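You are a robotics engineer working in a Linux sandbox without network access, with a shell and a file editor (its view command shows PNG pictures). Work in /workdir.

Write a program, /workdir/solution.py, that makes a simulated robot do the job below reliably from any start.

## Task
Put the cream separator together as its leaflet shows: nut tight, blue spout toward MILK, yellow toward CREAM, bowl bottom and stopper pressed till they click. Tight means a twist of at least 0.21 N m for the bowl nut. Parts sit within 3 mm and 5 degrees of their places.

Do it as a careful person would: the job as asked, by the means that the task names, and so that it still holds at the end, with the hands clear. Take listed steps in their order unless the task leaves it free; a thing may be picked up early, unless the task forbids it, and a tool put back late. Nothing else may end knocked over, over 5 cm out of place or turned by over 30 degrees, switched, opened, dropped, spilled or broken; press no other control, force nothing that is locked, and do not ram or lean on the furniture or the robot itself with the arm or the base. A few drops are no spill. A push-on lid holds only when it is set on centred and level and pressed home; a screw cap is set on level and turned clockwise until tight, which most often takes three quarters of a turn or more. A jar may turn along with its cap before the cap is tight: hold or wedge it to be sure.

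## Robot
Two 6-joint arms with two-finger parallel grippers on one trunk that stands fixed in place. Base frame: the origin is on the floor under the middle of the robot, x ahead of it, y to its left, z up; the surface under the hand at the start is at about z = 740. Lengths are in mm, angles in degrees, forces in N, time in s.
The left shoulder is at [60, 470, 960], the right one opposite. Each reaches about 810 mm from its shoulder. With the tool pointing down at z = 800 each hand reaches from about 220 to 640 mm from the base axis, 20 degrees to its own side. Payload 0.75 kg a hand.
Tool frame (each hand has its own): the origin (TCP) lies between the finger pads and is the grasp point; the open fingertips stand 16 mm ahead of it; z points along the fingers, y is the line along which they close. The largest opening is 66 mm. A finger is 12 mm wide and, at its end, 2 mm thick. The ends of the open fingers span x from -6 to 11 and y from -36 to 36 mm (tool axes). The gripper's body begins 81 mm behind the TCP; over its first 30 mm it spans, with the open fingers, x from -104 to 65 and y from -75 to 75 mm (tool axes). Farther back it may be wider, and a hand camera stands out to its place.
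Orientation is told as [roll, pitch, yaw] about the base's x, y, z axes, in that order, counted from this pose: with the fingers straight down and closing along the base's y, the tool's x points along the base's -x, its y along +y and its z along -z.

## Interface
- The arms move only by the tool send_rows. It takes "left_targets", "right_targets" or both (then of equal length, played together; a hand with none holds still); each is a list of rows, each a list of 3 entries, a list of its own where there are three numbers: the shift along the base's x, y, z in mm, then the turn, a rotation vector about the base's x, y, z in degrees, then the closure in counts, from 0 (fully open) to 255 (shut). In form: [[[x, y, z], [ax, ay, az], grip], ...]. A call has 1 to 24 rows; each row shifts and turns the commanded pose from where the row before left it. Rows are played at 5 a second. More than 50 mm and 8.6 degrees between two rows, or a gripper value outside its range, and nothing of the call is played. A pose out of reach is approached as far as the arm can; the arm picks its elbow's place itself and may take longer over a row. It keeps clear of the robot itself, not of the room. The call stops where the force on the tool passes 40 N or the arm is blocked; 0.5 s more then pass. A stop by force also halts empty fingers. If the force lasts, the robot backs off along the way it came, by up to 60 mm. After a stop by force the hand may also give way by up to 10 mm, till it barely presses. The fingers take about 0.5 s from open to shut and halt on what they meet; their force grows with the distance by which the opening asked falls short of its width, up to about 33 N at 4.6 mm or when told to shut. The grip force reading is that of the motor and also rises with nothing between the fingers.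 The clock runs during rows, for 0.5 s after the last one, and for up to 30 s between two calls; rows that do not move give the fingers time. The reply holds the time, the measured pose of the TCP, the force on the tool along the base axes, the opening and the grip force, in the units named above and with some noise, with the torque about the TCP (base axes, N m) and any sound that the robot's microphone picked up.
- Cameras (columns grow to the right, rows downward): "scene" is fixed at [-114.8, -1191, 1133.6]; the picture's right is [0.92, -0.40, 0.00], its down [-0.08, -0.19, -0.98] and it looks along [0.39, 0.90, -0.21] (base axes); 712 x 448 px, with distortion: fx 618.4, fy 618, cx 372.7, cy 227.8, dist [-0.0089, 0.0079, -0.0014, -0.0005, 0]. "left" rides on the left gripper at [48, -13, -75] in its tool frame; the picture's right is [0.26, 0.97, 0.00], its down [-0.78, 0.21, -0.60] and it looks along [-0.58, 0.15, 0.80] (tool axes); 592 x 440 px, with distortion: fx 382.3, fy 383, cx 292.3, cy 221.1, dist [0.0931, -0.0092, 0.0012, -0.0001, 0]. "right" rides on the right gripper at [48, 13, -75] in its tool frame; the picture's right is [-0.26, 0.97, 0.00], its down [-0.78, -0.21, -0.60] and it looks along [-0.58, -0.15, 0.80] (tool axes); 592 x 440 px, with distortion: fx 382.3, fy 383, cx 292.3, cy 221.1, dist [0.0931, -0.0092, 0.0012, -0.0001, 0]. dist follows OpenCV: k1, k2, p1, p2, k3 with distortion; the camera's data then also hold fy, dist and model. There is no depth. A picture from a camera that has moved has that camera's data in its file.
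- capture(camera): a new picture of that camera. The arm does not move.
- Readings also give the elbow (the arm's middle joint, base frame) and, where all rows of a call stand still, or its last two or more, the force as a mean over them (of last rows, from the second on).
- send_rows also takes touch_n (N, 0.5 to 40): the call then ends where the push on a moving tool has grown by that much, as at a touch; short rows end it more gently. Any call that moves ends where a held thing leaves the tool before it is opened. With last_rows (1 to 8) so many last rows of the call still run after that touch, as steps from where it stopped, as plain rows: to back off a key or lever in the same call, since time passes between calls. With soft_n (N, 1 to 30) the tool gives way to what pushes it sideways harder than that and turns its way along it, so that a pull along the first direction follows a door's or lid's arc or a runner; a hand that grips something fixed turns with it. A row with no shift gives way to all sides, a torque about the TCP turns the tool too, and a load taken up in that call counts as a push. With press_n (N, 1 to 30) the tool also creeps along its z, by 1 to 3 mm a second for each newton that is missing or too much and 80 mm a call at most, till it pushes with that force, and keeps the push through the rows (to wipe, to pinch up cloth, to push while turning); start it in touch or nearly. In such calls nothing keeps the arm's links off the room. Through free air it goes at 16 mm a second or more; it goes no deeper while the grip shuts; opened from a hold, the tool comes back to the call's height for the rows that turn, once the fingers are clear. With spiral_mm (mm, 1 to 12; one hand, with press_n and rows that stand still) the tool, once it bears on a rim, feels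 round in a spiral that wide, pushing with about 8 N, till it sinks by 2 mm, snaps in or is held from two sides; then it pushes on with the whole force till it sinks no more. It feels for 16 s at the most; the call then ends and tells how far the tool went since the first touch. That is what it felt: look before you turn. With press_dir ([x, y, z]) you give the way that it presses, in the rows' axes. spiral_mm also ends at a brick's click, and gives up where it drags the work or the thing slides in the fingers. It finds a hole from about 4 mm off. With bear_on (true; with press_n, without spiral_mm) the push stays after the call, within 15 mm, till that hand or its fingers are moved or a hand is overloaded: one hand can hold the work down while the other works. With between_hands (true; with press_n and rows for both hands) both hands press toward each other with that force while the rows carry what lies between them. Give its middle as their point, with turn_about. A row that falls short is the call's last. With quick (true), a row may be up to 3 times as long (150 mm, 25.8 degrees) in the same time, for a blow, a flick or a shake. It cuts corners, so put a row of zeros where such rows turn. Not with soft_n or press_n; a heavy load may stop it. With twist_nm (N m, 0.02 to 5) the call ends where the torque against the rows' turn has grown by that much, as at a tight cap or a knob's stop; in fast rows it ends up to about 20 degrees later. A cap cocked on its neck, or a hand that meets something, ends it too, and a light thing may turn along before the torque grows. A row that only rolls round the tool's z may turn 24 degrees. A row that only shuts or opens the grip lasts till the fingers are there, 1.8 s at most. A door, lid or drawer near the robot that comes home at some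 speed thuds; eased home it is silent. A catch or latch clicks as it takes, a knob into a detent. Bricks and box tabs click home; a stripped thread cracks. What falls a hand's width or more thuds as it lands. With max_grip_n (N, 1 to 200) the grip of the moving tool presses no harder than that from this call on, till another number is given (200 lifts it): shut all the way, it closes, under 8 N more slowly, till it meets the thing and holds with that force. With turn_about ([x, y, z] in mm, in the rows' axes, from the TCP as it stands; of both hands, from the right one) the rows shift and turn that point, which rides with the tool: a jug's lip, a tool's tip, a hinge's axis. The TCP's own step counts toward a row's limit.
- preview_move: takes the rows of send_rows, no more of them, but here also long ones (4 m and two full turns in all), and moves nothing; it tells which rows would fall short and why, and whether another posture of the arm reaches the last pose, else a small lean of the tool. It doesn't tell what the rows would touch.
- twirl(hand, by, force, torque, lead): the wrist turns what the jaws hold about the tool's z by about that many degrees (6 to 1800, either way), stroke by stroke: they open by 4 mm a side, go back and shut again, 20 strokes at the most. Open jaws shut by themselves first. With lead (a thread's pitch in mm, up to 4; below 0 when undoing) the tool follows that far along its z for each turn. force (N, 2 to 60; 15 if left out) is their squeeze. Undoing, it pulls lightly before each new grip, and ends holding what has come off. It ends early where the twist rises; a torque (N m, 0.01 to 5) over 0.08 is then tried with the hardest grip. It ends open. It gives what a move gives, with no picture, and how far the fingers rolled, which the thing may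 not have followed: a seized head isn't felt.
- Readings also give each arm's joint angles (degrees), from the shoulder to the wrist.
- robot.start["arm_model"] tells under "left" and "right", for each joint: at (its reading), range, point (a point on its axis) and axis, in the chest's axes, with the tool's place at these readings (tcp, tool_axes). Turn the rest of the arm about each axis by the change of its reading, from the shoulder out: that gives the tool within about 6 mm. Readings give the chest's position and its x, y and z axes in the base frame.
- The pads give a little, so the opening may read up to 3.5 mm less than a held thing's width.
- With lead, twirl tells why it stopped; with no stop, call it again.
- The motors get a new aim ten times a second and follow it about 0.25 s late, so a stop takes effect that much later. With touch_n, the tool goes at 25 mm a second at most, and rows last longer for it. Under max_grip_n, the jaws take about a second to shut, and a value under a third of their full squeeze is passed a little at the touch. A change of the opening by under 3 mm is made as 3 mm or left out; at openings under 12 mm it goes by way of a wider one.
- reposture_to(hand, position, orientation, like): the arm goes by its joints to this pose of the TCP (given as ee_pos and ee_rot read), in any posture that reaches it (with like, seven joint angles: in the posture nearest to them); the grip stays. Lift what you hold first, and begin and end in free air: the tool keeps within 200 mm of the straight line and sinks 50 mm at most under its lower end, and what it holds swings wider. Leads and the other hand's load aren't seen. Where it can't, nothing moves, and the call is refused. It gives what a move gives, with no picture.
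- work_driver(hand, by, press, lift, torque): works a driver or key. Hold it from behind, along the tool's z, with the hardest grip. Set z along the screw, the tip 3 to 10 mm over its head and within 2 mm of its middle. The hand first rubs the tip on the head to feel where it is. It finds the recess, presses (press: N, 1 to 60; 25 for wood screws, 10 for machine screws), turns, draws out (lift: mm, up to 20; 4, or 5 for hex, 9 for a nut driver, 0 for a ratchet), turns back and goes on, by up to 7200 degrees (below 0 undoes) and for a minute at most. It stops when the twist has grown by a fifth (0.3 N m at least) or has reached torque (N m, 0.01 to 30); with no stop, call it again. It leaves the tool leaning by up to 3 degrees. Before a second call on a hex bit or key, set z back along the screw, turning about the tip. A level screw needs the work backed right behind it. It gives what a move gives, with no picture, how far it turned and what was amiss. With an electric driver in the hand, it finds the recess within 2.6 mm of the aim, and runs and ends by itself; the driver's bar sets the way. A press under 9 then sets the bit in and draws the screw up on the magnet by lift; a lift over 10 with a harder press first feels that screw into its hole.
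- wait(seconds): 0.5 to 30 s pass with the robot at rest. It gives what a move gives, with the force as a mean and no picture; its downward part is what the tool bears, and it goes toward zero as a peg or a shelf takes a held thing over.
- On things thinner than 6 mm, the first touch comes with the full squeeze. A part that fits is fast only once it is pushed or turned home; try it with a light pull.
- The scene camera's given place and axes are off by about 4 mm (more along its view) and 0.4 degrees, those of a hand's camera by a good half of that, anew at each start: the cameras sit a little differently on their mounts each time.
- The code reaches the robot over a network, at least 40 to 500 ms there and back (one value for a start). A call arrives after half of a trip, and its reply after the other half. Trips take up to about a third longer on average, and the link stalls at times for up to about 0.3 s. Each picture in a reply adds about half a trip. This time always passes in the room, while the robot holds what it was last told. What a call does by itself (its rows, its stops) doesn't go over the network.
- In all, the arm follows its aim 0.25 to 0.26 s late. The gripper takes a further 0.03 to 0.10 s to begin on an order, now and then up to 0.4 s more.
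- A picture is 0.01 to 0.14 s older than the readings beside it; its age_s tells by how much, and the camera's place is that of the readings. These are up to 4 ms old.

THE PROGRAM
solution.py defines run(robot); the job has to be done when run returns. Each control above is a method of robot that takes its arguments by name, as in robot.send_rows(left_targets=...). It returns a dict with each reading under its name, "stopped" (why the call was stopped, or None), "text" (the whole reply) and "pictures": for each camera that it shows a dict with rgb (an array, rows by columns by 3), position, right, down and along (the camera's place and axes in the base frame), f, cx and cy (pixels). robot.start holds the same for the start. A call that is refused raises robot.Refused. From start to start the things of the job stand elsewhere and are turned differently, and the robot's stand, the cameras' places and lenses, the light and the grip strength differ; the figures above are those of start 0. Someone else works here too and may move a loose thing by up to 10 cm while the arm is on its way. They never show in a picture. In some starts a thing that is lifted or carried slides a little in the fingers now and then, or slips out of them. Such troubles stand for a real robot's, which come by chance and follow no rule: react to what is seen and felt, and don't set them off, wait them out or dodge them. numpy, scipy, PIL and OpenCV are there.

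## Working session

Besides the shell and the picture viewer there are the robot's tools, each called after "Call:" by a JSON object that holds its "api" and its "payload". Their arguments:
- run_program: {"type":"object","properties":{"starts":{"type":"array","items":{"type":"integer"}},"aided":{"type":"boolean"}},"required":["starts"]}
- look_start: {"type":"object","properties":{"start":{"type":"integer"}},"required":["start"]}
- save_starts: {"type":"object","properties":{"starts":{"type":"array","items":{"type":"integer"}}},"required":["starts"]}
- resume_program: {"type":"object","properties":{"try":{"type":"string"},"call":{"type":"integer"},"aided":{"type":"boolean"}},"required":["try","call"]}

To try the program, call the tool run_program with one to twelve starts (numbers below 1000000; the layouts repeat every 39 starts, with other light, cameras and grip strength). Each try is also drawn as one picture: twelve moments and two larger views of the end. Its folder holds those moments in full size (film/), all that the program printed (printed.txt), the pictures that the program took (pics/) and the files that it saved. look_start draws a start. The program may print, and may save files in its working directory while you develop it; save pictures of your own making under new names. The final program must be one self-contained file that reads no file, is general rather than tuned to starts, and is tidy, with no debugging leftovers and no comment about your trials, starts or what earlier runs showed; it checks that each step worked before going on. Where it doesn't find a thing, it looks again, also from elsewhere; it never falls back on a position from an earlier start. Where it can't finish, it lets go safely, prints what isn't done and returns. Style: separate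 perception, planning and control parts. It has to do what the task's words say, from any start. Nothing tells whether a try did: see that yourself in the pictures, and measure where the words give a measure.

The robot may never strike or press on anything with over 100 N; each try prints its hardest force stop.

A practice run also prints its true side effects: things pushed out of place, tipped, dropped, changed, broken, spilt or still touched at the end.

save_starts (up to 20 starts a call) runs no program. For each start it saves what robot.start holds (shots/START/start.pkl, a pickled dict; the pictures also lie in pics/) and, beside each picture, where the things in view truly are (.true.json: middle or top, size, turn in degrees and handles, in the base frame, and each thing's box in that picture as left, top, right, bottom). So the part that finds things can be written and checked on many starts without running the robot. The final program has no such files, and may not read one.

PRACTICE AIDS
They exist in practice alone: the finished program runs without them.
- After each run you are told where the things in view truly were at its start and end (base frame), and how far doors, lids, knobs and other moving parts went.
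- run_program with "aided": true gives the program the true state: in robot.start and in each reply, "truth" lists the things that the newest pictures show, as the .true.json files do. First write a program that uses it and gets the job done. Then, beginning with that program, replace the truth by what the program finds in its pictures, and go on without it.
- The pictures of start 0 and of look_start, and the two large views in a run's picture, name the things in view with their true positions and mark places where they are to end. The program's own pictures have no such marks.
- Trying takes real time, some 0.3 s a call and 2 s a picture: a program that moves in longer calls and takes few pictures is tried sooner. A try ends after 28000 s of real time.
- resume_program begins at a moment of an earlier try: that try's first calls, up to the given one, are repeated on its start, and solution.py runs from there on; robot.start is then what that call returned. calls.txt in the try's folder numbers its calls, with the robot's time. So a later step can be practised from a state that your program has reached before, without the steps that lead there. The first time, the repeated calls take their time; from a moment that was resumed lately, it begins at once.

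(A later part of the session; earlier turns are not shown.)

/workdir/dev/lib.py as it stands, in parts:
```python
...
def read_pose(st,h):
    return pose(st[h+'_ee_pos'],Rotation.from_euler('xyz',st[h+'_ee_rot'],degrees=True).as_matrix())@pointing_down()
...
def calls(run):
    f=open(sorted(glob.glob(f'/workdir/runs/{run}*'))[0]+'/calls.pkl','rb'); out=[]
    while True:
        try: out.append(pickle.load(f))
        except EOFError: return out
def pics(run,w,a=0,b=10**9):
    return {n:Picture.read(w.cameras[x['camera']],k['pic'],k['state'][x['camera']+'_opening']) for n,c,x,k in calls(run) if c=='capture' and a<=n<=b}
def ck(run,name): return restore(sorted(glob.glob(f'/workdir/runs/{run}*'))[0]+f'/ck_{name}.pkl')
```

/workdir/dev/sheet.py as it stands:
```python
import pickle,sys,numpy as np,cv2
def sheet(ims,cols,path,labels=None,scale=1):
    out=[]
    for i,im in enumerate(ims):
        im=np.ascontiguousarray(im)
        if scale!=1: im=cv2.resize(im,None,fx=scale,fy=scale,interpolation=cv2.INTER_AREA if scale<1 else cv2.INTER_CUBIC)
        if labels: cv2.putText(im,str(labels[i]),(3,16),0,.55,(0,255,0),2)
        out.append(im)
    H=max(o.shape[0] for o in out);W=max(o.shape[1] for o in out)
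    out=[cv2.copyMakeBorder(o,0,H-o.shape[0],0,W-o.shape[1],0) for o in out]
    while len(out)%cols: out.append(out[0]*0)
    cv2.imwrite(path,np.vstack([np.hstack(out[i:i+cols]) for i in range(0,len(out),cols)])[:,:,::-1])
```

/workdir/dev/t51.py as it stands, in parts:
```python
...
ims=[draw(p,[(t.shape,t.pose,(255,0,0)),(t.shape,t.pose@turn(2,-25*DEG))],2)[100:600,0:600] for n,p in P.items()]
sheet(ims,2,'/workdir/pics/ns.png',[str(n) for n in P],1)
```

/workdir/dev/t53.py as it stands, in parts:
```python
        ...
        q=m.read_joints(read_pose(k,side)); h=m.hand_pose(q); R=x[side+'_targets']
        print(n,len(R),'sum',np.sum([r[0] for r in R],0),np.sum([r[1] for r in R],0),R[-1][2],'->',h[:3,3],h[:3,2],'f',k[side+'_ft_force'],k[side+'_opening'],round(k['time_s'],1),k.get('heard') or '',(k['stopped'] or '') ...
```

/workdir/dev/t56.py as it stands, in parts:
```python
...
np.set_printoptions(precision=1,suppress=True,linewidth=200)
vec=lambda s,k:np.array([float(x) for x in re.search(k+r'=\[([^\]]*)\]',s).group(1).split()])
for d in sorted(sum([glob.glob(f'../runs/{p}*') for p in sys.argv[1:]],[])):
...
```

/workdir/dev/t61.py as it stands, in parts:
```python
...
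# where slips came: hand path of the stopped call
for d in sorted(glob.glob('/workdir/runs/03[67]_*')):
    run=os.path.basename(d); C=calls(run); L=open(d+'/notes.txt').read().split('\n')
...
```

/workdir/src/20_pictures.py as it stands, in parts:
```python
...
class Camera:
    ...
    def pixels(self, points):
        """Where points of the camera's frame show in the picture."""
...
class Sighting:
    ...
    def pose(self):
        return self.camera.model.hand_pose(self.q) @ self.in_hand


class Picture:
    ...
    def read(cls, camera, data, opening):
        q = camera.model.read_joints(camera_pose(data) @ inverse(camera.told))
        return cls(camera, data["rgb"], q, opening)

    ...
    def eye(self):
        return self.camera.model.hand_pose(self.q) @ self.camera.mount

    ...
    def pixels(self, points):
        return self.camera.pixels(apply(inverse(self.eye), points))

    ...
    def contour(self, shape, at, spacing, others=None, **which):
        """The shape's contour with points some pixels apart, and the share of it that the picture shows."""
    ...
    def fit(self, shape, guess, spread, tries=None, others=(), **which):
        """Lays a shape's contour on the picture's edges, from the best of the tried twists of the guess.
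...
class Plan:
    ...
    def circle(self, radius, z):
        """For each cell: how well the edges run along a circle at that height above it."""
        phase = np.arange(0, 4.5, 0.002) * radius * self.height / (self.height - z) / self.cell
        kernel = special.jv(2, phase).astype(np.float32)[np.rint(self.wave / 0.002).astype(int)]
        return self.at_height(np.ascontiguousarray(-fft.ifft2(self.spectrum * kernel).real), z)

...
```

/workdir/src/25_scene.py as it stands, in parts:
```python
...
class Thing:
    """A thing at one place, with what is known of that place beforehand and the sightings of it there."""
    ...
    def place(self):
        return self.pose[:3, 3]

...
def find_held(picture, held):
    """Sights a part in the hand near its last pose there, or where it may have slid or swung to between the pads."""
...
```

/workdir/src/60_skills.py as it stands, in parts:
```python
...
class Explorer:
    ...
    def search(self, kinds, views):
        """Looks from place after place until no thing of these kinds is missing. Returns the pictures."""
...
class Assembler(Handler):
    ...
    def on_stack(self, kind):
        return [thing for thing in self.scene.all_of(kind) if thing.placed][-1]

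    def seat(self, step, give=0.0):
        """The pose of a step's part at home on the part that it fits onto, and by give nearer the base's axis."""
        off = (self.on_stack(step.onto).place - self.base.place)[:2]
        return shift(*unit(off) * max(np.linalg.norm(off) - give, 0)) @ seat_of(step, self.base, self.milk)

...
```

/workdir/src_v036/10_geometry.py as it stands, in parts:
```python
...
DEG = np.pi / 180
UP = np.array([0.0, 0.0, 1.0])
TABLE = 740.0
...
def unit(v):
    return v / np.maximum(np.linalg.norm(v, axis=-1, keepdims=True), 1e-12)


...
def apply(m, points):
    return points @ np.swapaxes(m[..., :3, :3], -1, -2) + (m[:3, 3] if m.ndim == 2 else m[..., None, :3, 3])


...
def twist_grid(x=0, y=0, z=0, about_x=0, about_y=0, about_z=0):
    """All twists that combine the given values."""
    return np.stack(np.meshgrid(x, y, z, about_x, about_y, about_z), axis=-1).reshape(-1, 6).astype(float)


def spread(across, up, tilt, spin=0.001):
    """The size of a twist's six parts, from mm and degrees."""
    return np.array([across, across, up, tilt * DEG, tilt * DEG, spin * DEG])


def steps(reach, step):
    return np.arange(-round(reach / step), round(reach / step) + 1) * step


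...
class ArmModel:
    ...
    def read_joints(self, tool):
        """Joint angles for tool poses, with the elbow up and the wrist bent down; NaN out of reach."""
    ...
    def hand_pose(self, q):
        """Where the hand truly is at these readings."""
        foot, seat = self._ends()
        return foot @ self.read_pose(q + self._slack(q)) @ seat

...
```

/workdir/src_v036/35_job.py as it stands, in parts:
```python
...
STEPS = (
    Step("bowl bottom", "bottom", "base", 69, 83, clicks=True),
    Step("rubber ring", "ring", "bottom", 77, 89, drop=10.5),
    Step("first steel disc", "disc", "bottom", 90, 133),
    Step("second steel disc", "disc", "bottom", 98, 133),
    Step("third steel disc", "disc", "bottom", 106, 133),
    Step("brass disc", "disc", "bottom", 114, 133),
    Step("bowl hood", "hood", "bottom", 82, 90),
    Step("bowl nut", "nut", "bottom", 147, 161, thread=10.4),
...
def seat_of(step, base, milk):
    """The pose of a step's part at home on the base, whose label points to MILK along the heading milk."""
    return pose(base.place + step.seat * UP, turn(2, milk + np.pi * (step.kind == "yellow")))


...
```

```bash
cd /workdir/dev; export OMP_NUM_THREADS=1; cat t54.py; python t54.py 036 037 2>&1 | tail -40
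```

```text
import glob,re,sys,numpy as np,collections
np.set_printoptions(precision=1,suppress=True,linewidth=200)
vec=lambda s:np.array([float(x) for x in re.search(r'\[([^\]]*)\]',s.split('=',1)[1]).group(1).split()])
S=collections.defaultdict(list)
for d in sorted(sum([glob.glob(f'../runs/{p}*') for p in sys.argv[1:]],[])):
    step=None;cur=None
    for l in open(d+'/notes.txt'):
        l=l.split('] ',1)[1] if l.startswith('[') else l
        if l.startswith('===='): step=l[5:].strip();cur=None
        elif l.startswith('entry'): cur=dict(run=d[8:],entry=vec(l),ins=[],fs=[],seat=None);S[step].append(cur)
        elif l.startswith('in miss') and cur and cur['seat'] is None: cur['ins'].append(vec(l)); cur['fs'].append(vec(l[l.index(' f='):]))
        elif l.startswith('seated off=[') and cur and cur['seat'] is None: cur['seat']=vec(l)
        elif l.startswith('plan'): cur=None
for step,L in S.items():
    if step=='rubber ring': continue
    first=np.array([c['ins'][0] for c in L if c['ins']]); seat=np.array([c['seat'] for c in L if c['seat'] is not None])
    print(f'{step:18s} n={len(L)} first-in z>2.5: {(first[:,2]>2.5).sum()}  rms first xy',np.sqrt((first[:,:2]**2).mean(0)),'z',first[:,2].mean().round(1),first[:,2].std().round(1),'seated mean',seat[:,:3].mean(0),'sd',seat[:,:3].std(0))
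for step in ('blue spout','yellow spout','float chamber','milk can','stopper'):
    print(step)
    for c in S[step]:
        if c['ins'] and (c['ins'][0][2]>2.5 or len(c['ins'])>4): print('  ',c['run'],c['entry'][:3],*[i[:3] for i in c['ins']],'fz',max(f[2] for f in c['fs']),c['seat'][:2] if c['seat'] is not None else None)
print('nut')
import itertools
for r,G in itertools.groupby(S['bowl nut'],key=lambda c:c['run']):
    G=list(G); print(r,' | '.join(' '.join(str(i[:3]) for i in c['ins'][-1:])+f" {max(f[2] for f in c['fs']):.0f}N" for c in G[:7]),len(G),G[-1]['seat'] if G[-1]['seat'] is None else G[-1]['seat'][:3])
milk can
stopper
   036_start191 [0.6 0.2 0.3] [1.9 0.5 2.7] fz 2.8 None
   037_start204 [-0.2  0.3 -0.1] [-0.1 -0.5  3.1] fz 4.7 None
   037_start204 [-0.5 -0.6 -0.5] [ 0.5 -0.6  2.9] fz 5.0 None
   037_start204 [ 0.8  0.3 -0.2] [1.2 0.1 3.4] fz 4.7 None
   037_start204 [ 0.2 -0.2  0.1] [-0.2 -1.2  2.7] fz 3.3 None
   037_start204 [-0.5  0.9  0.5] [0.1 1.2 3.4] fz 3.5 None
   037_start204 [-1.1 -0.9 -0.2] [-1.7 -0.5  3.2] fz 3.9 None
   037_start204 [ 0.  -1.3 -0.8] [ 0.6 -2.   2.5] fz 2.9 None
   037_start204 [ 2.4  0.5 -0.7] [ 1.6 -0.6  2.7] fz 4.4 None
   037_start204 [1.3 2.4 0.6] [1.6 1.5 3. ] fz 4.8 None
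   037_start204 [-1.3  2.4 -0.5] [-1.4  1.6  2.8] fz 3.4 None
   037_start204 [-1.5 -0.5  0.8] [-2.1 -0.6  2.8] fz 5.2 None
   037_start204 [-1.7 -1.6 -0.6] [-0.3 -1.1  2.5] fz 1.6 None
   037_start204 [ 0.9 -2.2 -0.1] [ 0.9 -1.   2.5] [0.  1.8 1.1] [0.3 2.1 0.6] fz 4.2 None
nut
036_start164 [-1.6  1.1  0.9] -2N | [0.8 0.4 4.3] 6N | [ 0.7 -0.5  3.7] 1N | [0.8 0.3 3.9] 2N | [ 0.9 -0.1  3.9] 3N | [-0.8  0.2  3.8] 0N | [-1.5  0.9  0.2] -0N 7 [-0.3  0.2  9.2]
036_start175 [-0.1  0.8  0.9] 11N 1 [ 0.3 -0.4  9.4]
036_start176 [-0.9  0.6  0.2] 8N 1 [0.8 0.3 9.3]
036_start177 [ 0.2 -0.6  3.1] 10N | [-0.7 -1.   0.4] 8N 2 [0.9 0.5 8.8]
036_start179 [-1.3  0.2  0.8] 6N 1 [1.  0.7 9. ]
036_start180 [-1.1  0.2  2.5] -1N | [ 1.2 -0.2  3.5] 4N | [2.  1.3 3.9] 10N | [0.1 1.8 4.1] 4N | [2.1 1.2 3.4] 12N | [0.3 1.9 3.1] 10N | [-0.8  0.6 -0. ] 5N 7 [0.2 0.5 9.9]
036_start182 [1.9 0.7 0.5] 5N | [1.9 0.4 0.7] 4N | [-0.4 -0.1  3.6] 9N | [1.5 0.4 0.5] 4N 4 [0.5 0.4 9.2]
036_start183 [ 0.9 -0.1 -0.2] 2N 1 [ 0.2 -1.4  8.8]
036_start185 [ 1.1 -0.6  3.6] 2N | [0.1 1.6 0.2] 3N 2 [0.7 0.9 9.1]
036_start186 [1.  0.3 3. ] 11N | [0.7 0.1 3.1] 8N | [-0.9  1.   0.2] 3N 3 [0.6 0.1 8.9]
036_start187 [-0.6  1.5 -0.3] 2N | [-0.7  1.2 -0.5] 8N 2 [0.7 0.5 9.1]
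036_start191 [ 1.4 -0.2  0. ] 1N 1 [0.7 0.1 9. ]
037_start195 [ 0.5 -0.1  0.2] 4N 1 [ 0.2 -1.1  9.1]
037_start196 [ 0.4  0.2 -0.1] 1N 1 [ 0.8 -1.2  9.4]
037_start197 [1.6 0.7 0.3] 1N | [ 0.9 -0.5  3.6] 13N | [0.8 0.1 3.9] 8N | [0.4 0.6 3.9] 8N | [1.9 1.  0.3] 4N | [0.5 1.9 3.6] 12N | [-0.4  0.8  3.7] 12N 9 [ 0.8 -0.1  9.6]
037_start198 [0.6 1.2 0.4] -0N 1 [ 0.  -0.1  9.4]
037_start199 [-0.2  0.9  3.5] 5N | [-0.4  1.5  3.5] 9N | [0.2 0.4 3.9] 8N | [0.6 0.7 3.9] 9N | [1.3 1.8 4. ] 10N | [0.2 2.8 4. ] 8N | [-0.8  1.3  3.7] 9N 16 [1.  0.4 9.3]
037_start200 [1.  0.9 3.5] 4N | [-0.1 -0.5  3.4] 6N | [ 0.4 -0.6  3.5] 8N | [-0.5  0.2  3.4] 2N | [1.7 0.1 3.5] 11N | [ 0.8  2.2 -0.1] 7N | [-0.5 -0.3  3.7] 10N 10 None
037_start202 [1.5 0.5 0.5] 7N | [1.5 0.3 0.3] 8N 2 [0.4 0.8 8.6]
037_start204 [ 0.4 -1.3  3.6] 9N | [-1.1  0.8 -0. ] 7N 2 [0.9 0.5 8.6]
037_start205 [ 1.  -0.7  0.9] 0N 1 [0.7 1.  9.9]
037_start206 [0.3 1.  4. ] 8N | [2.3 0.1 0.3] 6N | [0.  0.6 4. ] 6N | [0.6 0.3 4.1] 11N | [1.  0.9 3.9] 12N | [0.7 1.7 3.8] 13N | [0.2 1.3 3.8] 13N 14 [0.5 0.1 9.8]
037_start207 [ 0.4 -1.1  0.3] 6N 1 [0.8 0.2 8.1]
```

```bash
cd /workdir/dev; export OMP_NUM_THREADS=1; cat > t63.py <<'E'
from lib import *
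import re
vec=lambda s:np.array([float(x) for x in re.search(r'=\[([^\]]*)\]',s).group(1).split()])
for d in sorted(glob.glob('/workdir/runs/03[67]_*'))[int(sys.argv[1])::2]:
    run=os.path.basename(d); L=open(d+'/notes.txt').read()
    if '==== bowl nut' not in L: continue
    L=L[L.index('==== bowl nut'):].split('stroke side')[0].split('\n')
    ins=[(int(l[1:l.index(']')]),vec(l)) for l in L if '] in miss' in l]
    good=[v[:2] for n,v in ins if v[2]<1.5]
    ent=[int(l[1:l.index(']')]) for l in L if '] entry' in l][0]
    held=[int(l[1:l.index(']')]) for l in L if '] held' in l]; ns=[n for n in held if n<ent][-2:]+[n for n in held if n>ent][:1]
    w=ck(run,'step7'); P=pics(run,w,ns[0],ns[-1]); hood=w.on_stack('hood'); seat=w.seat(STEPS[7],.5); out=[]
    for n in ns:
        p=P[n]; hand=p.camera.model.hand_pose(p.q); nut=Thing('nut',pose(hand[:3,3]-3.5*UP),None); s=find_held(p,nut); nut.pose=s.pose if s else nut.pose
        f=p.fit(hood.shape,hood.pose,spread(3,2,.3),twist_grid(*[steps(3,.75)]*2),[nut],boxes=False)
        out.append(f and f'{(f.pose[:3,3]-seat[:3,3]+[0,0,65]).round(1)} s{f.support:.2f} sh{f.share:.2f}')
    print(run[-3:],p.camera is w.cameras['left'] and 'L' or 'R','in at',np.mean(good,0).round(1) if good else None,len(ins),*out,flush=True)
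E
python t63.py 0 > /tmp/a.txt & python t63.py 1 > /tmp/b.txt; wait; cat /tmp/a.txt /tmp/b.txt
```

```text
164 R in at [-0.8  1. ] 9 [0.3 0.8 0.2] s0.64 sh0.39 [0.2 0.4 0.7] s0.60 sh0.36 [0.6 0.6 0.4] s0.56 sh0.32
176 R in at [-0.9  0.6] 1 [-0.3  0.8  0.4] s0.65 sh0.41 [-0.1  0.9  0.1] s0.65 sh0.36
179 R in at [-1.3  0.2] 1 [1.  0.1 0.2] s0.54 sh0.46 [1.2 0.  0. ] s0.57 sh0.42
182 R in at [1.8 0.5] 4 [0.3 0.5 0.5] s0.64 sh0.41 [0.3 0.5 0.3] s0.57 sh0.37 [0.3 0.2 0. ] s0.60 sh0.37
185 R in at [0.1 1.6] 2 [-0.1 -0.5 -0.1] s0.61 sh0.41 [ 0.  -0.5  0.2] s0.61 sh0.36 [ 0.1 -0.4  0.1] s0.60 sh0.37
187 R in at [-0.7  1.4] 2 [ 0.9 -0.3 -0. ] s0.66 sh0.52 [ 1.1 -0.1  0.3] s0.68 sh0.53 [ 0.9 -0.3  0.2] s0.66 sh0.52
195 L in at [ 0.5 -0. ] 1 [-0.2  0.5 -0.1] s0.66 sh0.40 [-0.2  0.8  0. ] s0.65 sh0.39
197 R in at [1.7 0.8] 9 [-0.7  0.1  0.2] s0.67 sh0.41 [-0.7  0.3  0.2] s0.65 sh0.38 [-0.5  0.3  0.1] s0.59 sh0.40
199 R in at [-0.2 -0.3] 17 [ 0.1  0.4 -0.2] s0.63 sh0.39 [-0.   0.5  0.4] s0.62 sh0.41 [0.1 0.3 0.1] s0.63 sh0.39
204 R in at [-1.1  0.8] 2 [0.7 0.7 0.4] s0.57 sh0.42 [0.6 0.7 0.2] s0.62 sh0.38 [0.8 0.6 0.4] s0.61 sh0.37
206 R in at [ 2.4 -0. ] 15 [-0.4  0.5  0.3] s0.62 sh0.43 [-0.4  0.3  0.5] s0.62 sh0.41 [-0.5  0.3  0.2] s0.62 sh0.40
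175 R in at [-0.1  0.8] 1 [ 0.2 -0.5  0.3] s0.58 sh0.44 [ 0.6 -0.4  0.3] s0.60 sh0.41
177 R in at [-1.7 -0.8] 3 [1.1 0.2 0.4] s0.70 sh0.43 [ 1.1  0.3 -0.1] s0.68 sh0.35 [1.  0.2 0.2] s0.69 sh0.44
180 R in at [ 0.  -0.2] 8 [0.6 0.3 0.2] s0.64 sh0.39 [0.9 0.1 0.3] s0.66 sh0.38 [0.5 0.2 0. ] s0.65 sh0.38
183 L in at [ 0.9 -0. ] 1 [ 0.9 -0.7  0.2] s0.57 sh0.50 [ 0.6 -0.5  0. ] s0.57 sh0.47
186 R in at [-0.9  1. ] 3 [0.7 0.  0.2] s0.63 sh0.37 [ 0.7 -0.   0.3] s0.66 sh0.35 [ 0.8 -0.2  0.3] s0.67 sh0.35
191 R in at [ 1.4 -0.2] 2 [-0.5  0.2  0.5] s0.62 sh0.40 [-0.7  0.5  0.1] s0.68 sh0.38
196 L in at [0.4 0.2] 1 [ 0.  -0.4  0. ] s0.58 sh0.46 [-0.1 -0.5 -0. ] s0.58 sh0.43
198 R in at [0.6 1.2] 1 [-0.  -0.4 -0. ] s0.60 sh0.36 [0.1 0.  0.1] s0.57 sh0.36
200 R in at [0.8 2.2] 10 [ 0.5 -0.1  0. ] s0.60 sh0.35 [ 0.7 -0.1 -0. ] s0.50 sh0.36 [ 0.8 -0.1  0.1] s0.62 sh0.37
202 R in at [1.5 0.4] 2 [-0.8 -0.3  0.3] s0.65 sh0.42 [-0.6 -0.1  0.5] s0.61 sh0.37 [-0.7 -0.2  0.3] s0.63 sh0.37
205 R in at [ 1.  -0.7] 1 [ 0.5  1.3 -0. ] s0.64 sh0.40 [0.3 1.2 0. ] s0.62 sh0.39
207 R in at [ 0.3 -0.6] 2 [ 1.1 -0.2  0.3] s0.64 sh0.41 [ 0.9 -0.3 -0.1] s0.62 sh0.36
```

```bash
cd /workdir/dev; export OMP_NUM_THREADS=1; cat > t64.py <<'E'
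from lib import *
import re
vec=lambda s:np.array([float(x) for x in re.search(r'=\[([^\]]*)\]',s).group(1).split()])
num=lambda l:int(l[1:l.index(']')])
for d in sorted(glob.glob('/workdir/runs/03[67]_*'))[int(sys.argv[1])::2]:
    run=os.path.basename(d); L=open(d+'/notes.txt').read()
    if '==== bowl nut' not in L: continue
    L=L[L.index('==== bowl nut'):].split('stroke side')[0].split('\n')[1:]
    ins=[(num(l),vec(l)) for l in L if '] in miss' in l]
    n_in,v=[(n,v) for n,v in ins if v[2]<1.5][0]
    n=[num(l) for l in L if '] held' in l and num(l)<n_in][-1]
    w=ck(run,'step7'); p=pics(run,w,n,n)[n]; hood=w.on_stack('hood'); seat=w.seat(STEPS[7],.5); side='left' if p.camera is w.cameras['left'] else 'right'; m=p.camera.model
    hand=m.hand_pose(p.q); nut=Thing('nut',pose(hand[:3,3]-3.5*UP),None)
    for _ in range(3): s=find_held(p,nut); nut.pose=s.pose
    f=p.fit(hood.shape,hood.pose,spread(3,2,.3),twist_grid(*[steps(3,.75)]*2),[nut],boxes=False)
    k=[k for i,c,a,k in calls(run) if i==n_in][0]; at=m.hand_pose(m.read_joints(read_pose(k,side)))@s.in_hand
    print(run[-3:],side[0],'logged',v[:3].round(1),'replay',(at[:3,3]-seat[:3,3]-[0,0,10]).round(1),'hood',(f.pose[:3,3]-seat[:3,3]+[0,0,65]).round(1),'nut-hood',(at-f.pose)[:2,3].round(1),'cam dir',unit(p.eye[:2,3]-hand[:2,3]).round(1),'tilt',(at[:2,2]/DEG).round(1),'F',k[side+'_ft_force'],flush=True)
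E
python t64.py 0 > /tmp/a.txt & python t64.py 1 > /tmp/b.txt; wait; cat /tmp/a.txt /tmp/b.txt
```

```text
175 r logged [-0.1  0.8  0.9] replay [-0.1  0.8  0.8] hood [ 0.6 -0.4  0.3] nut-hood [-0.7  1.2] cam dir [-0.6 -0.8] tilt [-0.4 -0.1] F [-1.7, -2.3, 10.9]Traceback (most recent call last):
  File "/workdir/dev/t64.py", line 17, in <module>
    print(run[-3:],side[0],'logged',v[:3].round(1),'replay',(at[:3,3]-seat[:3,3]-[0,0,10]).round(1),'hood',(f.pose[:3,3]-seat[:3,3]+[0,0,65]).round(1),'nut-hood',(at-f.pose)[:2,3].round(1),'cam dir',unit(p.eye[:2,3]-hand[:2,3]).round(1),'tilt',(at[:2,2]/DEG).round(1),'F',k[side+'_ft_force'],flush=True)
                                                                                                            ^^^^^^
AttributeError: 'NoneType' object has no attribute 'pose'
Traceback (most recent call last):
  File "/workdir/dev/t64.py", line 17, in <module>
    print(run[-3:],side[0],'logged',v[:3].round(1),'replay',(at[:3,3]-seat[:3,3]-[0,0,10]).round(1),'hood',(f.pose[:3,3]-seat[:3,3]+[0,0,65]).round(1),'nut-hood',(at-f.pose)[:2,3].round(1),'cam dir',unit(p.eye[:2,3]-hand[:2,3]).round(1),'tilt',(at[:2,2]/DEG).round(1),'F',k[side+'_ft_force'],flush=True)
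                                                                                                            ^^^^^^
AttributeError: 'NoneType' object has no attribute 'pose'
```

```bash
cd /workdir/dev; export OMP_NUM_THREADS=1; python - <<'E'
s=open('t64.py').read()
s=s.replace("n_in,v=[(n,v) for n,v in ins if v[2]<1.5][0]","e=[num(l) for l in L if '] entry' in l][0]; n_in,v=[(n,v) for n,v in ins if v[2]<1.5 and n>e][0]")
open('t64.py','w').write(s)
E
python t64.py 0 > /tmp/a.txt & python t64.py 1 > /tmp/b.txt; wait; cat /tmp/a.txt /tmp/b.txt
```

```text
164 r logged [-1.6  1.1  0.9] replay [-2.   1.3  0.8] hood [0.2 0.4 0.7] nut-hood [-2.2  0.9] cam dir [-0.4 -0.9] tilt [ 0.2 -0.4] F [-4.4, -3.3, -1.7]
176 r logged [-0.9  0.6  0.2] replay [-0.8  0.8  0.1] hood [-0.1  0.9  0.1] nut-hood [-0.7 -0.2] cam dir [-0.8 -0.6] tilt [ 0.3 -1.1] F [-3.7, -0.1, 8.3]
179 r logged [-1.3  0.2  0.8] replay [-1.   0.5  0.8] hood [1.2 0.  0. ] nut-hood [-2.3  0.5] cam dir [-0.4 -0.9] tilt [0.  0.2] F [-3.2, -2.1, 6.1]
182 r logged [1.9 0.7 0.4] replay [1.8 0.7 0.5] hood [0.3 0.5 0.3] nut-hood [1.6 0.1] cam dir [-0.6 -0.8] tilt [ 0.2 -0.5] F [0.0, -1.6, 5.1]
185 r logged [0.1 1.6 0.2] replay [0.2 1.7 0.2] hood [ 0.1 -0.4  0.1] nut-hood [0.1 2.2] cam dir [-0.5 -0.9] tilt [-0.7  0.4] F [0.2, 0.5, 2.9]
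187 r logged [-0.6  1.5 -0.3] replay [-0.5  1.6 -0.4] hood [ 1.1 -0.1  0.3] nut-hood [-1.6  1.7] cam dir [-0.7 -0.7] tilt [-0.3 -0.3] F [3.4, 2.9, 2.4]
195 l logged [ 0.5 -0.   0.2] replay [ 0.6 -0.1  0.1] hood [-0.2  0.8  0. ] nut-hood [ 0.8 -0.9] cam dir [-1.   0.2] tilt [0.  0.3] F [2.0, -0.9, 3.7]
197 r logged [1.6 0.7 0.3] replay [1.7 0.7 0.3] hood [-0.7  0.3  0.2] nut-hood [2.4 0.3] cam dir [-0.5 -0.9] tilt [-0.  -0.1] F [1.4, 0.8, 1.2]
175 r logged [-0.1  0.8  0.9] replay [-0.1  0.8  0.8] hood [ 0.6 -0.4  0.3] nut-hood [-0.7  1.2] cam dir [-0.6 -0.8] tilt [-0.4 -0.1] F [-1.7, -2.3, 10.9]
177 r logged [-0.7 -1.   0.4] replay [-0.7 -0.9  0.4] hood [1.  0.2 0.2] nut-hood [-1.7 -1.1] cam dir [-0.6 -0.8] tilt [0.1 0.3] F [-0.9, -1.3, 7.8]
180 r logged [-0.8  0.6 -0. ] replay [-1.   0.5  0.2] hood [0.6 0.1 0.3] nut-hood [-1.6  0.4] cam dir [-0.5 -0.9] tilt [0.  0.1] F [0.0, 0.6, 5.2]
183 l logged [ 0.9 -0.  -0.2] replay [ 0.8 -0.2 -0.2] hood [ 0.6 -0.5  0. ] nut-hood [0.2 0.2] cam dir [-1.   0.2] tilt [ 0.1 -0. ] F [0.8, -0.8, 1.9]
186 r logged [-0.9  1.   0.2] replay [-1.   1.   0.1] hood [ 0.8 -0.1  0.3] nut-hood [-1.7  1. ] cam dir [-0.4 -0.9] tilt [-0.1  0. ] F [0.0, 2.0, 2.7]
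191 r logged [ 1.4 -0.2  0. ] replay [ 1.3 -0.3  0.4] hood [-0.7  0.5  0.1] nut-hood [ 2.  -0.8] cam dir [-0.3 -0.9] tilt [-0.2 -0.1] F [4.9, 4.6, 0.3]
196 l logged [ 0.4  0.2 -0.2] replay [ 0.6 -0.1 -0.1] hood [-0.1 -0.5 -0. ] nut-hood [0.7 0.4] cam dir [-0.9  0.3] tilt [-0.4 -0.2] F [1.9, -1.6, 1.0]
198 r logged [0.6 1.2 0.4] replay [0.6 1.2 0.4] hood [0.1 0.  0.1] nut-hood [0.5 1.2] cam dir [-0.4 -0.9] tilt [ 0.  -0.5] F [3.7, 3.8, -0.1]
200 r logged [ 0.8  2.2 -0.1] replay [ 0.9  2.1 -0.1] hood [ 0.5 -0.1  0.1] nut-hood [0.3 2.2] cam dir [ 0.2 -1. ] tilt [-0.2 -0.1] F [3.1, 4.0, 7.3]
202 r logged [1.5 0.4 0.5] replay [1.5 0.5 0.5] hood [-0.6 -0.1  0.5] nut-hood [2.2 0.6] cam dir [-0.4 -0.9] tilt [-0.3 -0.2] F [2.3, 0.8, 7.2]
205 r logged [ 1.  -0.7  0.9] replay [ 1.  -0.3  0.9] hood [0.3 1.2 0. ] nut-hood [ 0.7 -1.5] cam dir [-0.4 -0.9] tilt [-0.  -0.1] F [1.9, 0.6, 0.2]
207 r logged [ 0.4 -1.1  0.3] replay [ 0.4 -1.1  0.2] hood [ 0.9 -0.3 -0.1] nut-hood [-0.4 -0.8] cam dir [-0.6 -0.8] tilt [ 0.1 -0.1] F [-1.6, -0.2, 5.9]Traceback (most recent call last):
  File "/workdir/dev/t64.py", line 17, in <module>
    print(run[-3:],side[0],'logged',v[:3].round(1),'replay',(at[:3,3]-seat[:3,3]-[0,0,10]).round(1),'hood',(f.pose[:3,3]-seat[:3,3]+[0,0,65]).round(1),'nut-hood',(at-f.pose)[:2,3].round(1),'cam dir',unit(p.eye[:2,3]-hand[:2,3]).round(1),'tilt',(at[:2,2]/DEG).round(1),'F',k[side+'_ft_force'],flush=True)
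                                                                                                            ^^^^^^
AttributeError: 'NoneType' object has no attribute 'pose'
```

```bash
cd /workdir/dev; export OMP_NUM_THREADS=1; cat > t65.py <<'E'
from lib import *
import re
vec=lambda s:np.array([float(x) for x in re.search(r'=\[([^\]]*)\]',s).group(1).split()])
num=lambda l:int(l[1:l.index(']')])
ims=[];lab=[]
for run in sys.argv[1:]:
    d=glob.glob(f'/workdir/runs/*start{run}')[0]; run=os.path.basename(d); L=open(d+'/notes.txt').read()
    L=L[L.index('==== bowl nut'):].split('stroke side')[0].split('\n')[1:]
    e=[num(l) for l in L if '] entry' in l][0]; H=[num(l) for l in L if '] held' in l]
    w=ck(run,'step7'); hood=w.on_stack('hood'); bottom=w.on_stack('bottom'); bottom.pose=seat_of(STEPS[0],w.base,w.milk)
    ns=[n for n in H if n<e][-2:]+[n for n in H if n>e][:2]; P=pics(run,w,ns[0],ns[-1])
    for n in ns:
        p=P[n]; hand=p.camera.model.hand_pose(p.q); nut=Thing('nut',pose(hand[:3,3]-3.5*UP),None)
        for _ in range(3): s=find_held(p,nut); nut.pose=s.pose
        S=4; im=cv2.resize(np.clip(255*(p.rgb/255)**1.6,0,255).astype(np.uint8),None,fx=S,fy=S,interpolation=cv2.INTER_CUBIC)
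        for t,col,o in((nut,(0,255,255),()),(bottom,(255,0,255),[nut,hood]),(hood,(0,255,0),[nut])):
            X,_,_=p.contour(t.shape,t.pose,3,o)
            for u,v in (p.pixels(apply(t.pose,X))+.5)*S-.5: cv2.circle(im,(int(round(u)),int(round(v))),1,col,-1)
        u,v=(p.pixels(apply(nut.pose,np.array([0,0,0.])))*S).astype(int)
        ims.append(im[v-240:v+240,u-230:u+230][::-1,::-1]); lab.append(f'{run[-3:]} {n} z{nut.place[2]-TABLE:.0f}')
sheet(ims,4,'/workdir/pics/ns.png',lab,1)
E
python t65.py 199 206 197
```

```text
(no output)
```

View /workdir/pics/ns.png

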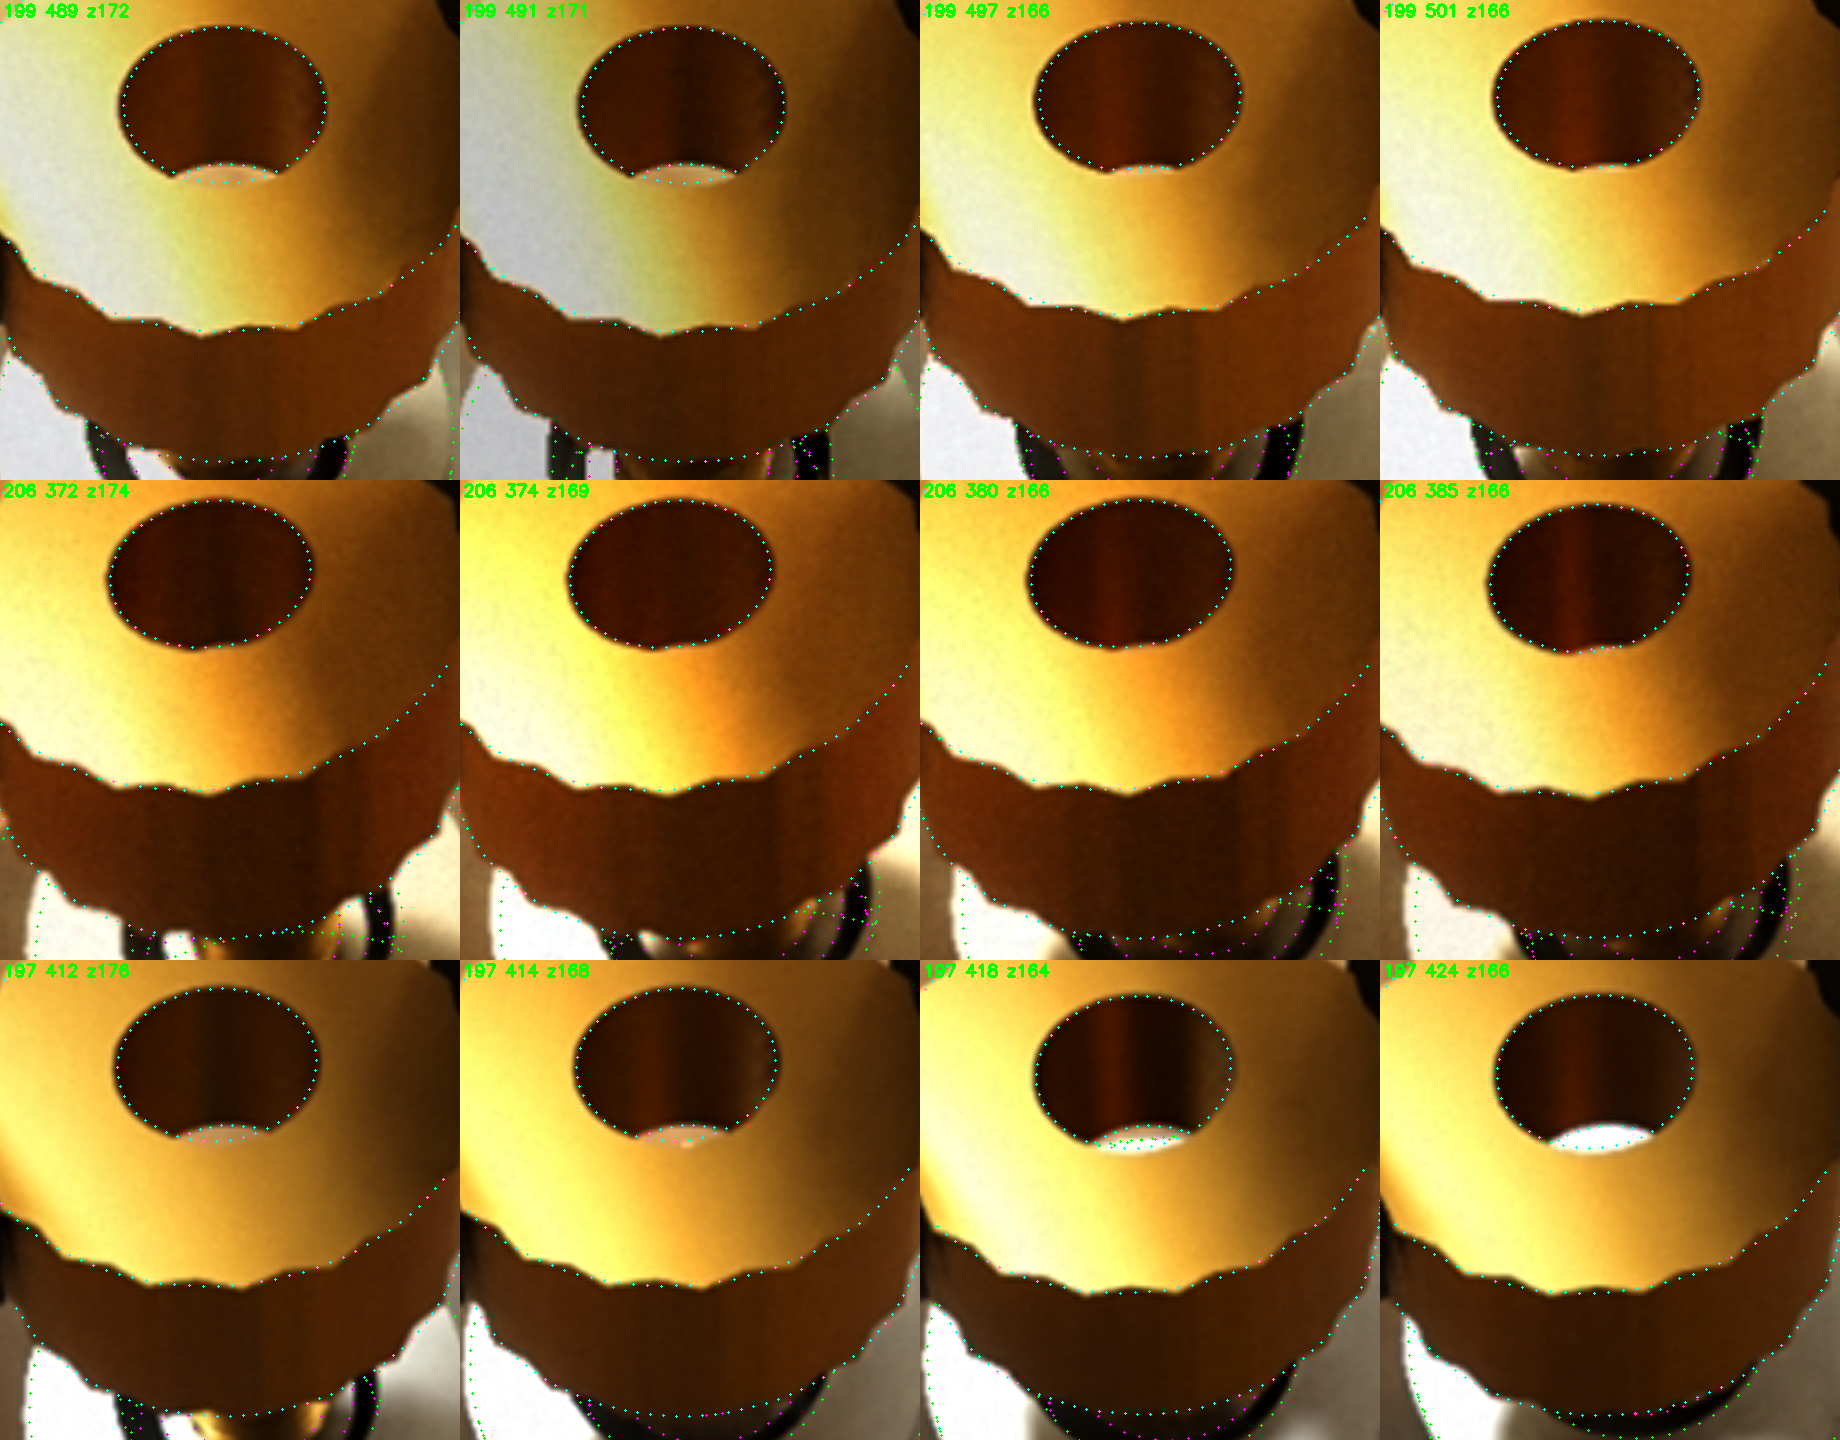

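```bash
cd /workdir/dev; export OMP_NUM_THREADS=1; cat > t66.py <<'E'
from lib import *
import re
vec=lambda s:np.array([float(x) for x in re.search(r'=\[([^\]]*)\]',s).group(1).split()])
num=lambda l:int(l[1:l.index(']')])
for d in sorted(glob.glob('/workdir/runs/03[67]_*'))[int(sys.argv[1])::2]:
    run=os.path.basename(d); T=open(d+'/notes.txt').read()
    if '==== bowl nut' not in T: continue
    L=T[T.index('==== bowl nut'):].split('stroke side')[0].split('\n')[1:]
    ins=[(num(l),vec(l)) for l in L if '] in miss' in l]; e=[num(l) for l in L if '] entry' in l][0]
    good=[v for n,v in ins if v[2]<1.5 and n>e]; n=[num(l) for l in L if '] held' in l and num(l)<e][-2]
    w=ck(run,'step7'); p=pics(run,w,n,n)[n]; hood=w.on_stack('hood'); seat=w.seat(STEPS[7],.5); m=p.camera.model
    hand=m.hand_pose(p.q); nut=Thing('nut',pose(hand[:3,3]-3.5*UP),None)
    for _ in range(3): s=find_held(p,nut); nut.pose=s.pose
    f=p.fit(hood.shape,hood.pose,spread(3,2,2),twist_grid(*[steps(3,.75)]*2),[nut],boxes=False)
    out=f'hood top {(apply(f.pose,65*UP)-seat[:3,3])[:2].round(1)} tilt {(f.pose[:2,2]/DEG).round(1)}'
    for k,name,kind in((0,'bowl bottom','bottom'),(6,'bowl hood','hood')):
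        B=T[T.index('==== '+name):].split('\n'); nb=[num(l) for l in B[1:] if '] seated off=[' in l][0]
        pb=pics(run,w,nb,nb)[nb]; t=w.on_stack(kind); g=pb.fit(t.shape,t.pose,spread(3,2,2),twist_grid(*[steps(3,.75)]*2),(),boxes=False)
        out+=f' | {kind} top {(apply(g.pose,t.shape.height*UP)-seat[:3,3])[:2].round(1)} tilt {(g.pose[:2,2]/DEG).round(1)}'
    print(run[-3:],'in',good[0][:2].round(1),out,flush=True)
E
python t66.py 0 > /tmp/a.txt & python t66.py 1 > /tmp/b.txt; wait; cat /tmp/a.txt /tmp/b.txt
```

```text
164 in [-1.6  1.1] hood top [0.1 0.8] tilt [-0.2 -0. ] | bottom top [-0.6 -0.1] tilt [-0.1 -0.1] | hood top [-0.3  1.2] tilt [-0.  0.]
176 in [-0.9  0.6] hood top [-0.4  0.9] tilt [-0.1  0.1] | bottom top [-0.   0.1] tilt [-0.2  0. ] | hood top [-0.3  1. ] tilt [-0.1 -0.2]
179 in [-1.3  0.2] hood top [0.8 0.1] tilt [-0.2 -0.2] | bottom top [-0.   0.3] tilt [-0.2 -0.1] | hood top [0.8 0. ] tilt [-0.2 -0. ]
182 in [1.9 0.7] hood top [0.2 0.4] tilt [-0.1 -0.1] | bottom top [-0.4  0. ] tilt [-0.1 -0.1] | hood top [0.5 0.4] tilt [-0.1  0. ]
185 in [0.1 1.6] hood top [-0.1 -0.5] tilt [0. 0.] | bottom top [0.  0.2] tilt [-0.1 -0. ] | hood top [-0.1 -0.6] tilt [-0.1  0. ]
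187 in [-0.6  1.5] hood top [ 0.8 -0.2] tilt [-0.   0.1] | bottom top [0.1 0.2] tilt [-0.1 -0. ] | hood top [ 0.5 -0.4] tilt [-0.  0.]
195 in [ 0.5 -0. ] hood top [-0.3  0.5] tilt [-0. -0.] | bottom top [ 0.3 -0.1] tilt [0. 0.] | hood top [-0.   0.6] tilt [-0.1  0.1]
197 in [1.6 0.7] hood top [-0.8  0.2] tilt [-0.1  0.1] | bottom top [-0.  -0.1] tilt [-0.1 -0.1] | hood top [-0.5  0.5] tilt [-0.1 -0. ]
199 in [0.1 0.4] hood top [-0.   0.4] tilt [-0.1 -0. ] | bottom top [-0.1  0.1] tilt [-0.1 -0.1] | hood top [0.1 0.3] tilt [-0.1 -0. ]
204 in [-1.1  0.8] hood top [0.4 0.7] tilt [-0.3 -0. ] | bottom top [-0.2  0.2] tilt [-0.2 -0.1] | hood top [0.3 0.5] tilt [-0.2  0. ]
206 in [2.3 0.1] hood top [-0.5  0.5] tilt [-0.1 -0. ] | bottom top [-0.3 -0. ] tilt [-0.1 -0. ] | hood top [-0.4  0.5] tilt [-0.2  0.1]
175 in [-0.1  0.8] hood top [ 0.  -0.5] tilt [-0.2 -0. ] | bottom top [-0.2  0.1] tilt [-0.2 -0.1] | hood top [0.3 0.1] tilt [-0.1  0.1]
177 in [-0.7 -1. ] hood top [1.  0.1] tilt [-0.  -0.1] | bottom top [-0.1  0.2] tilt [-0.1 -0. ] | hood top [0.7 0.2] tilt [-0.1  0. ]
180 in [-0.8  0.6] hood top [0.5 0.3] tilt [-0.1 -0.1] | bottom top [ 0.1 -0.2] tilt [-0.1 -0.1] | hood top [0.4 0.5] tilt [-0.1 -0.1]
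183 in [ 0.9 -0. ] hood top [ 0.8 -0.7] tilt [-0.1 -0. ] | bottom top [ 0.1 -0.2] tilt [-0.   0.1] | hood top [ 0.3 -0.5] tilt [-0.   0.1]
186 in [-0.9  1. ] hood top [0.6 0. ] tilt [-0.1 -0. ] | bottom top [-0.2 -0.1] tilt [-0.2 -0.1] | hood top [ 0.6 -0. ] tilt [-0.1  0.1]
191 in [ 1.4 -0.2] hood top [-0.7  0.3] tilt [-0.2  0.1] | bottom top [0.1 0. ] tilt [-0.1 -0. ] | hood top [-0.5  0.7] tilt [-0.1  0.1]
196 in [0.4 0.2] hood top [-0.1 -0.4] tilt [-0.2  0. ] | bottom top [ 0.1 -0.3] tilt [-0.  -0.1] | hood top [-0.3 -0.4] tilt [-0.   0.1]
198 in [0.6 1.2] hood top [-0.2 -0.4] tilt [-0.1  0. ] | bottom top [-0.1 -0.1] tilt [-0.1 -0. ] | hood top [-0.3 -0.1] tilt [-0.1 -0. ]
200 in [0.8 2.2] hood top [ 0.4 -0.1] tilt [-0.  0.] | bottom top [0.  0.1] tilt [-0.1 -0.1] | hood top [0.5 0.6] tilt [-0.   0.1]
202 in [1.5 0.4] hood top [-0.9 -0.2] tilt [-0.1  0.1] | bottom top [-0.2  0.1] tilt [-0.1 -0.1] | hood top [-0.7 -0.1] tilt [-0.1  0. ]
205 in [ 1.  -0.7] hood top [0.4 1.3] tilt [-0.1 -0. ] | bottom top [0.  0.4] tilt [-0.1 -0.1] | hood top [0.3 0.9] tilt [-0.1  0. ]
207 in [ 0.4 -1.1] hood top [ 1. -0.] tilt [-0.1  0.2] | bottom top [ 0.  -0.2] tilt [-0.2 -0.1] | hood top [ 0.7 -0.2] tilt [-0.1 -0. ]
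```

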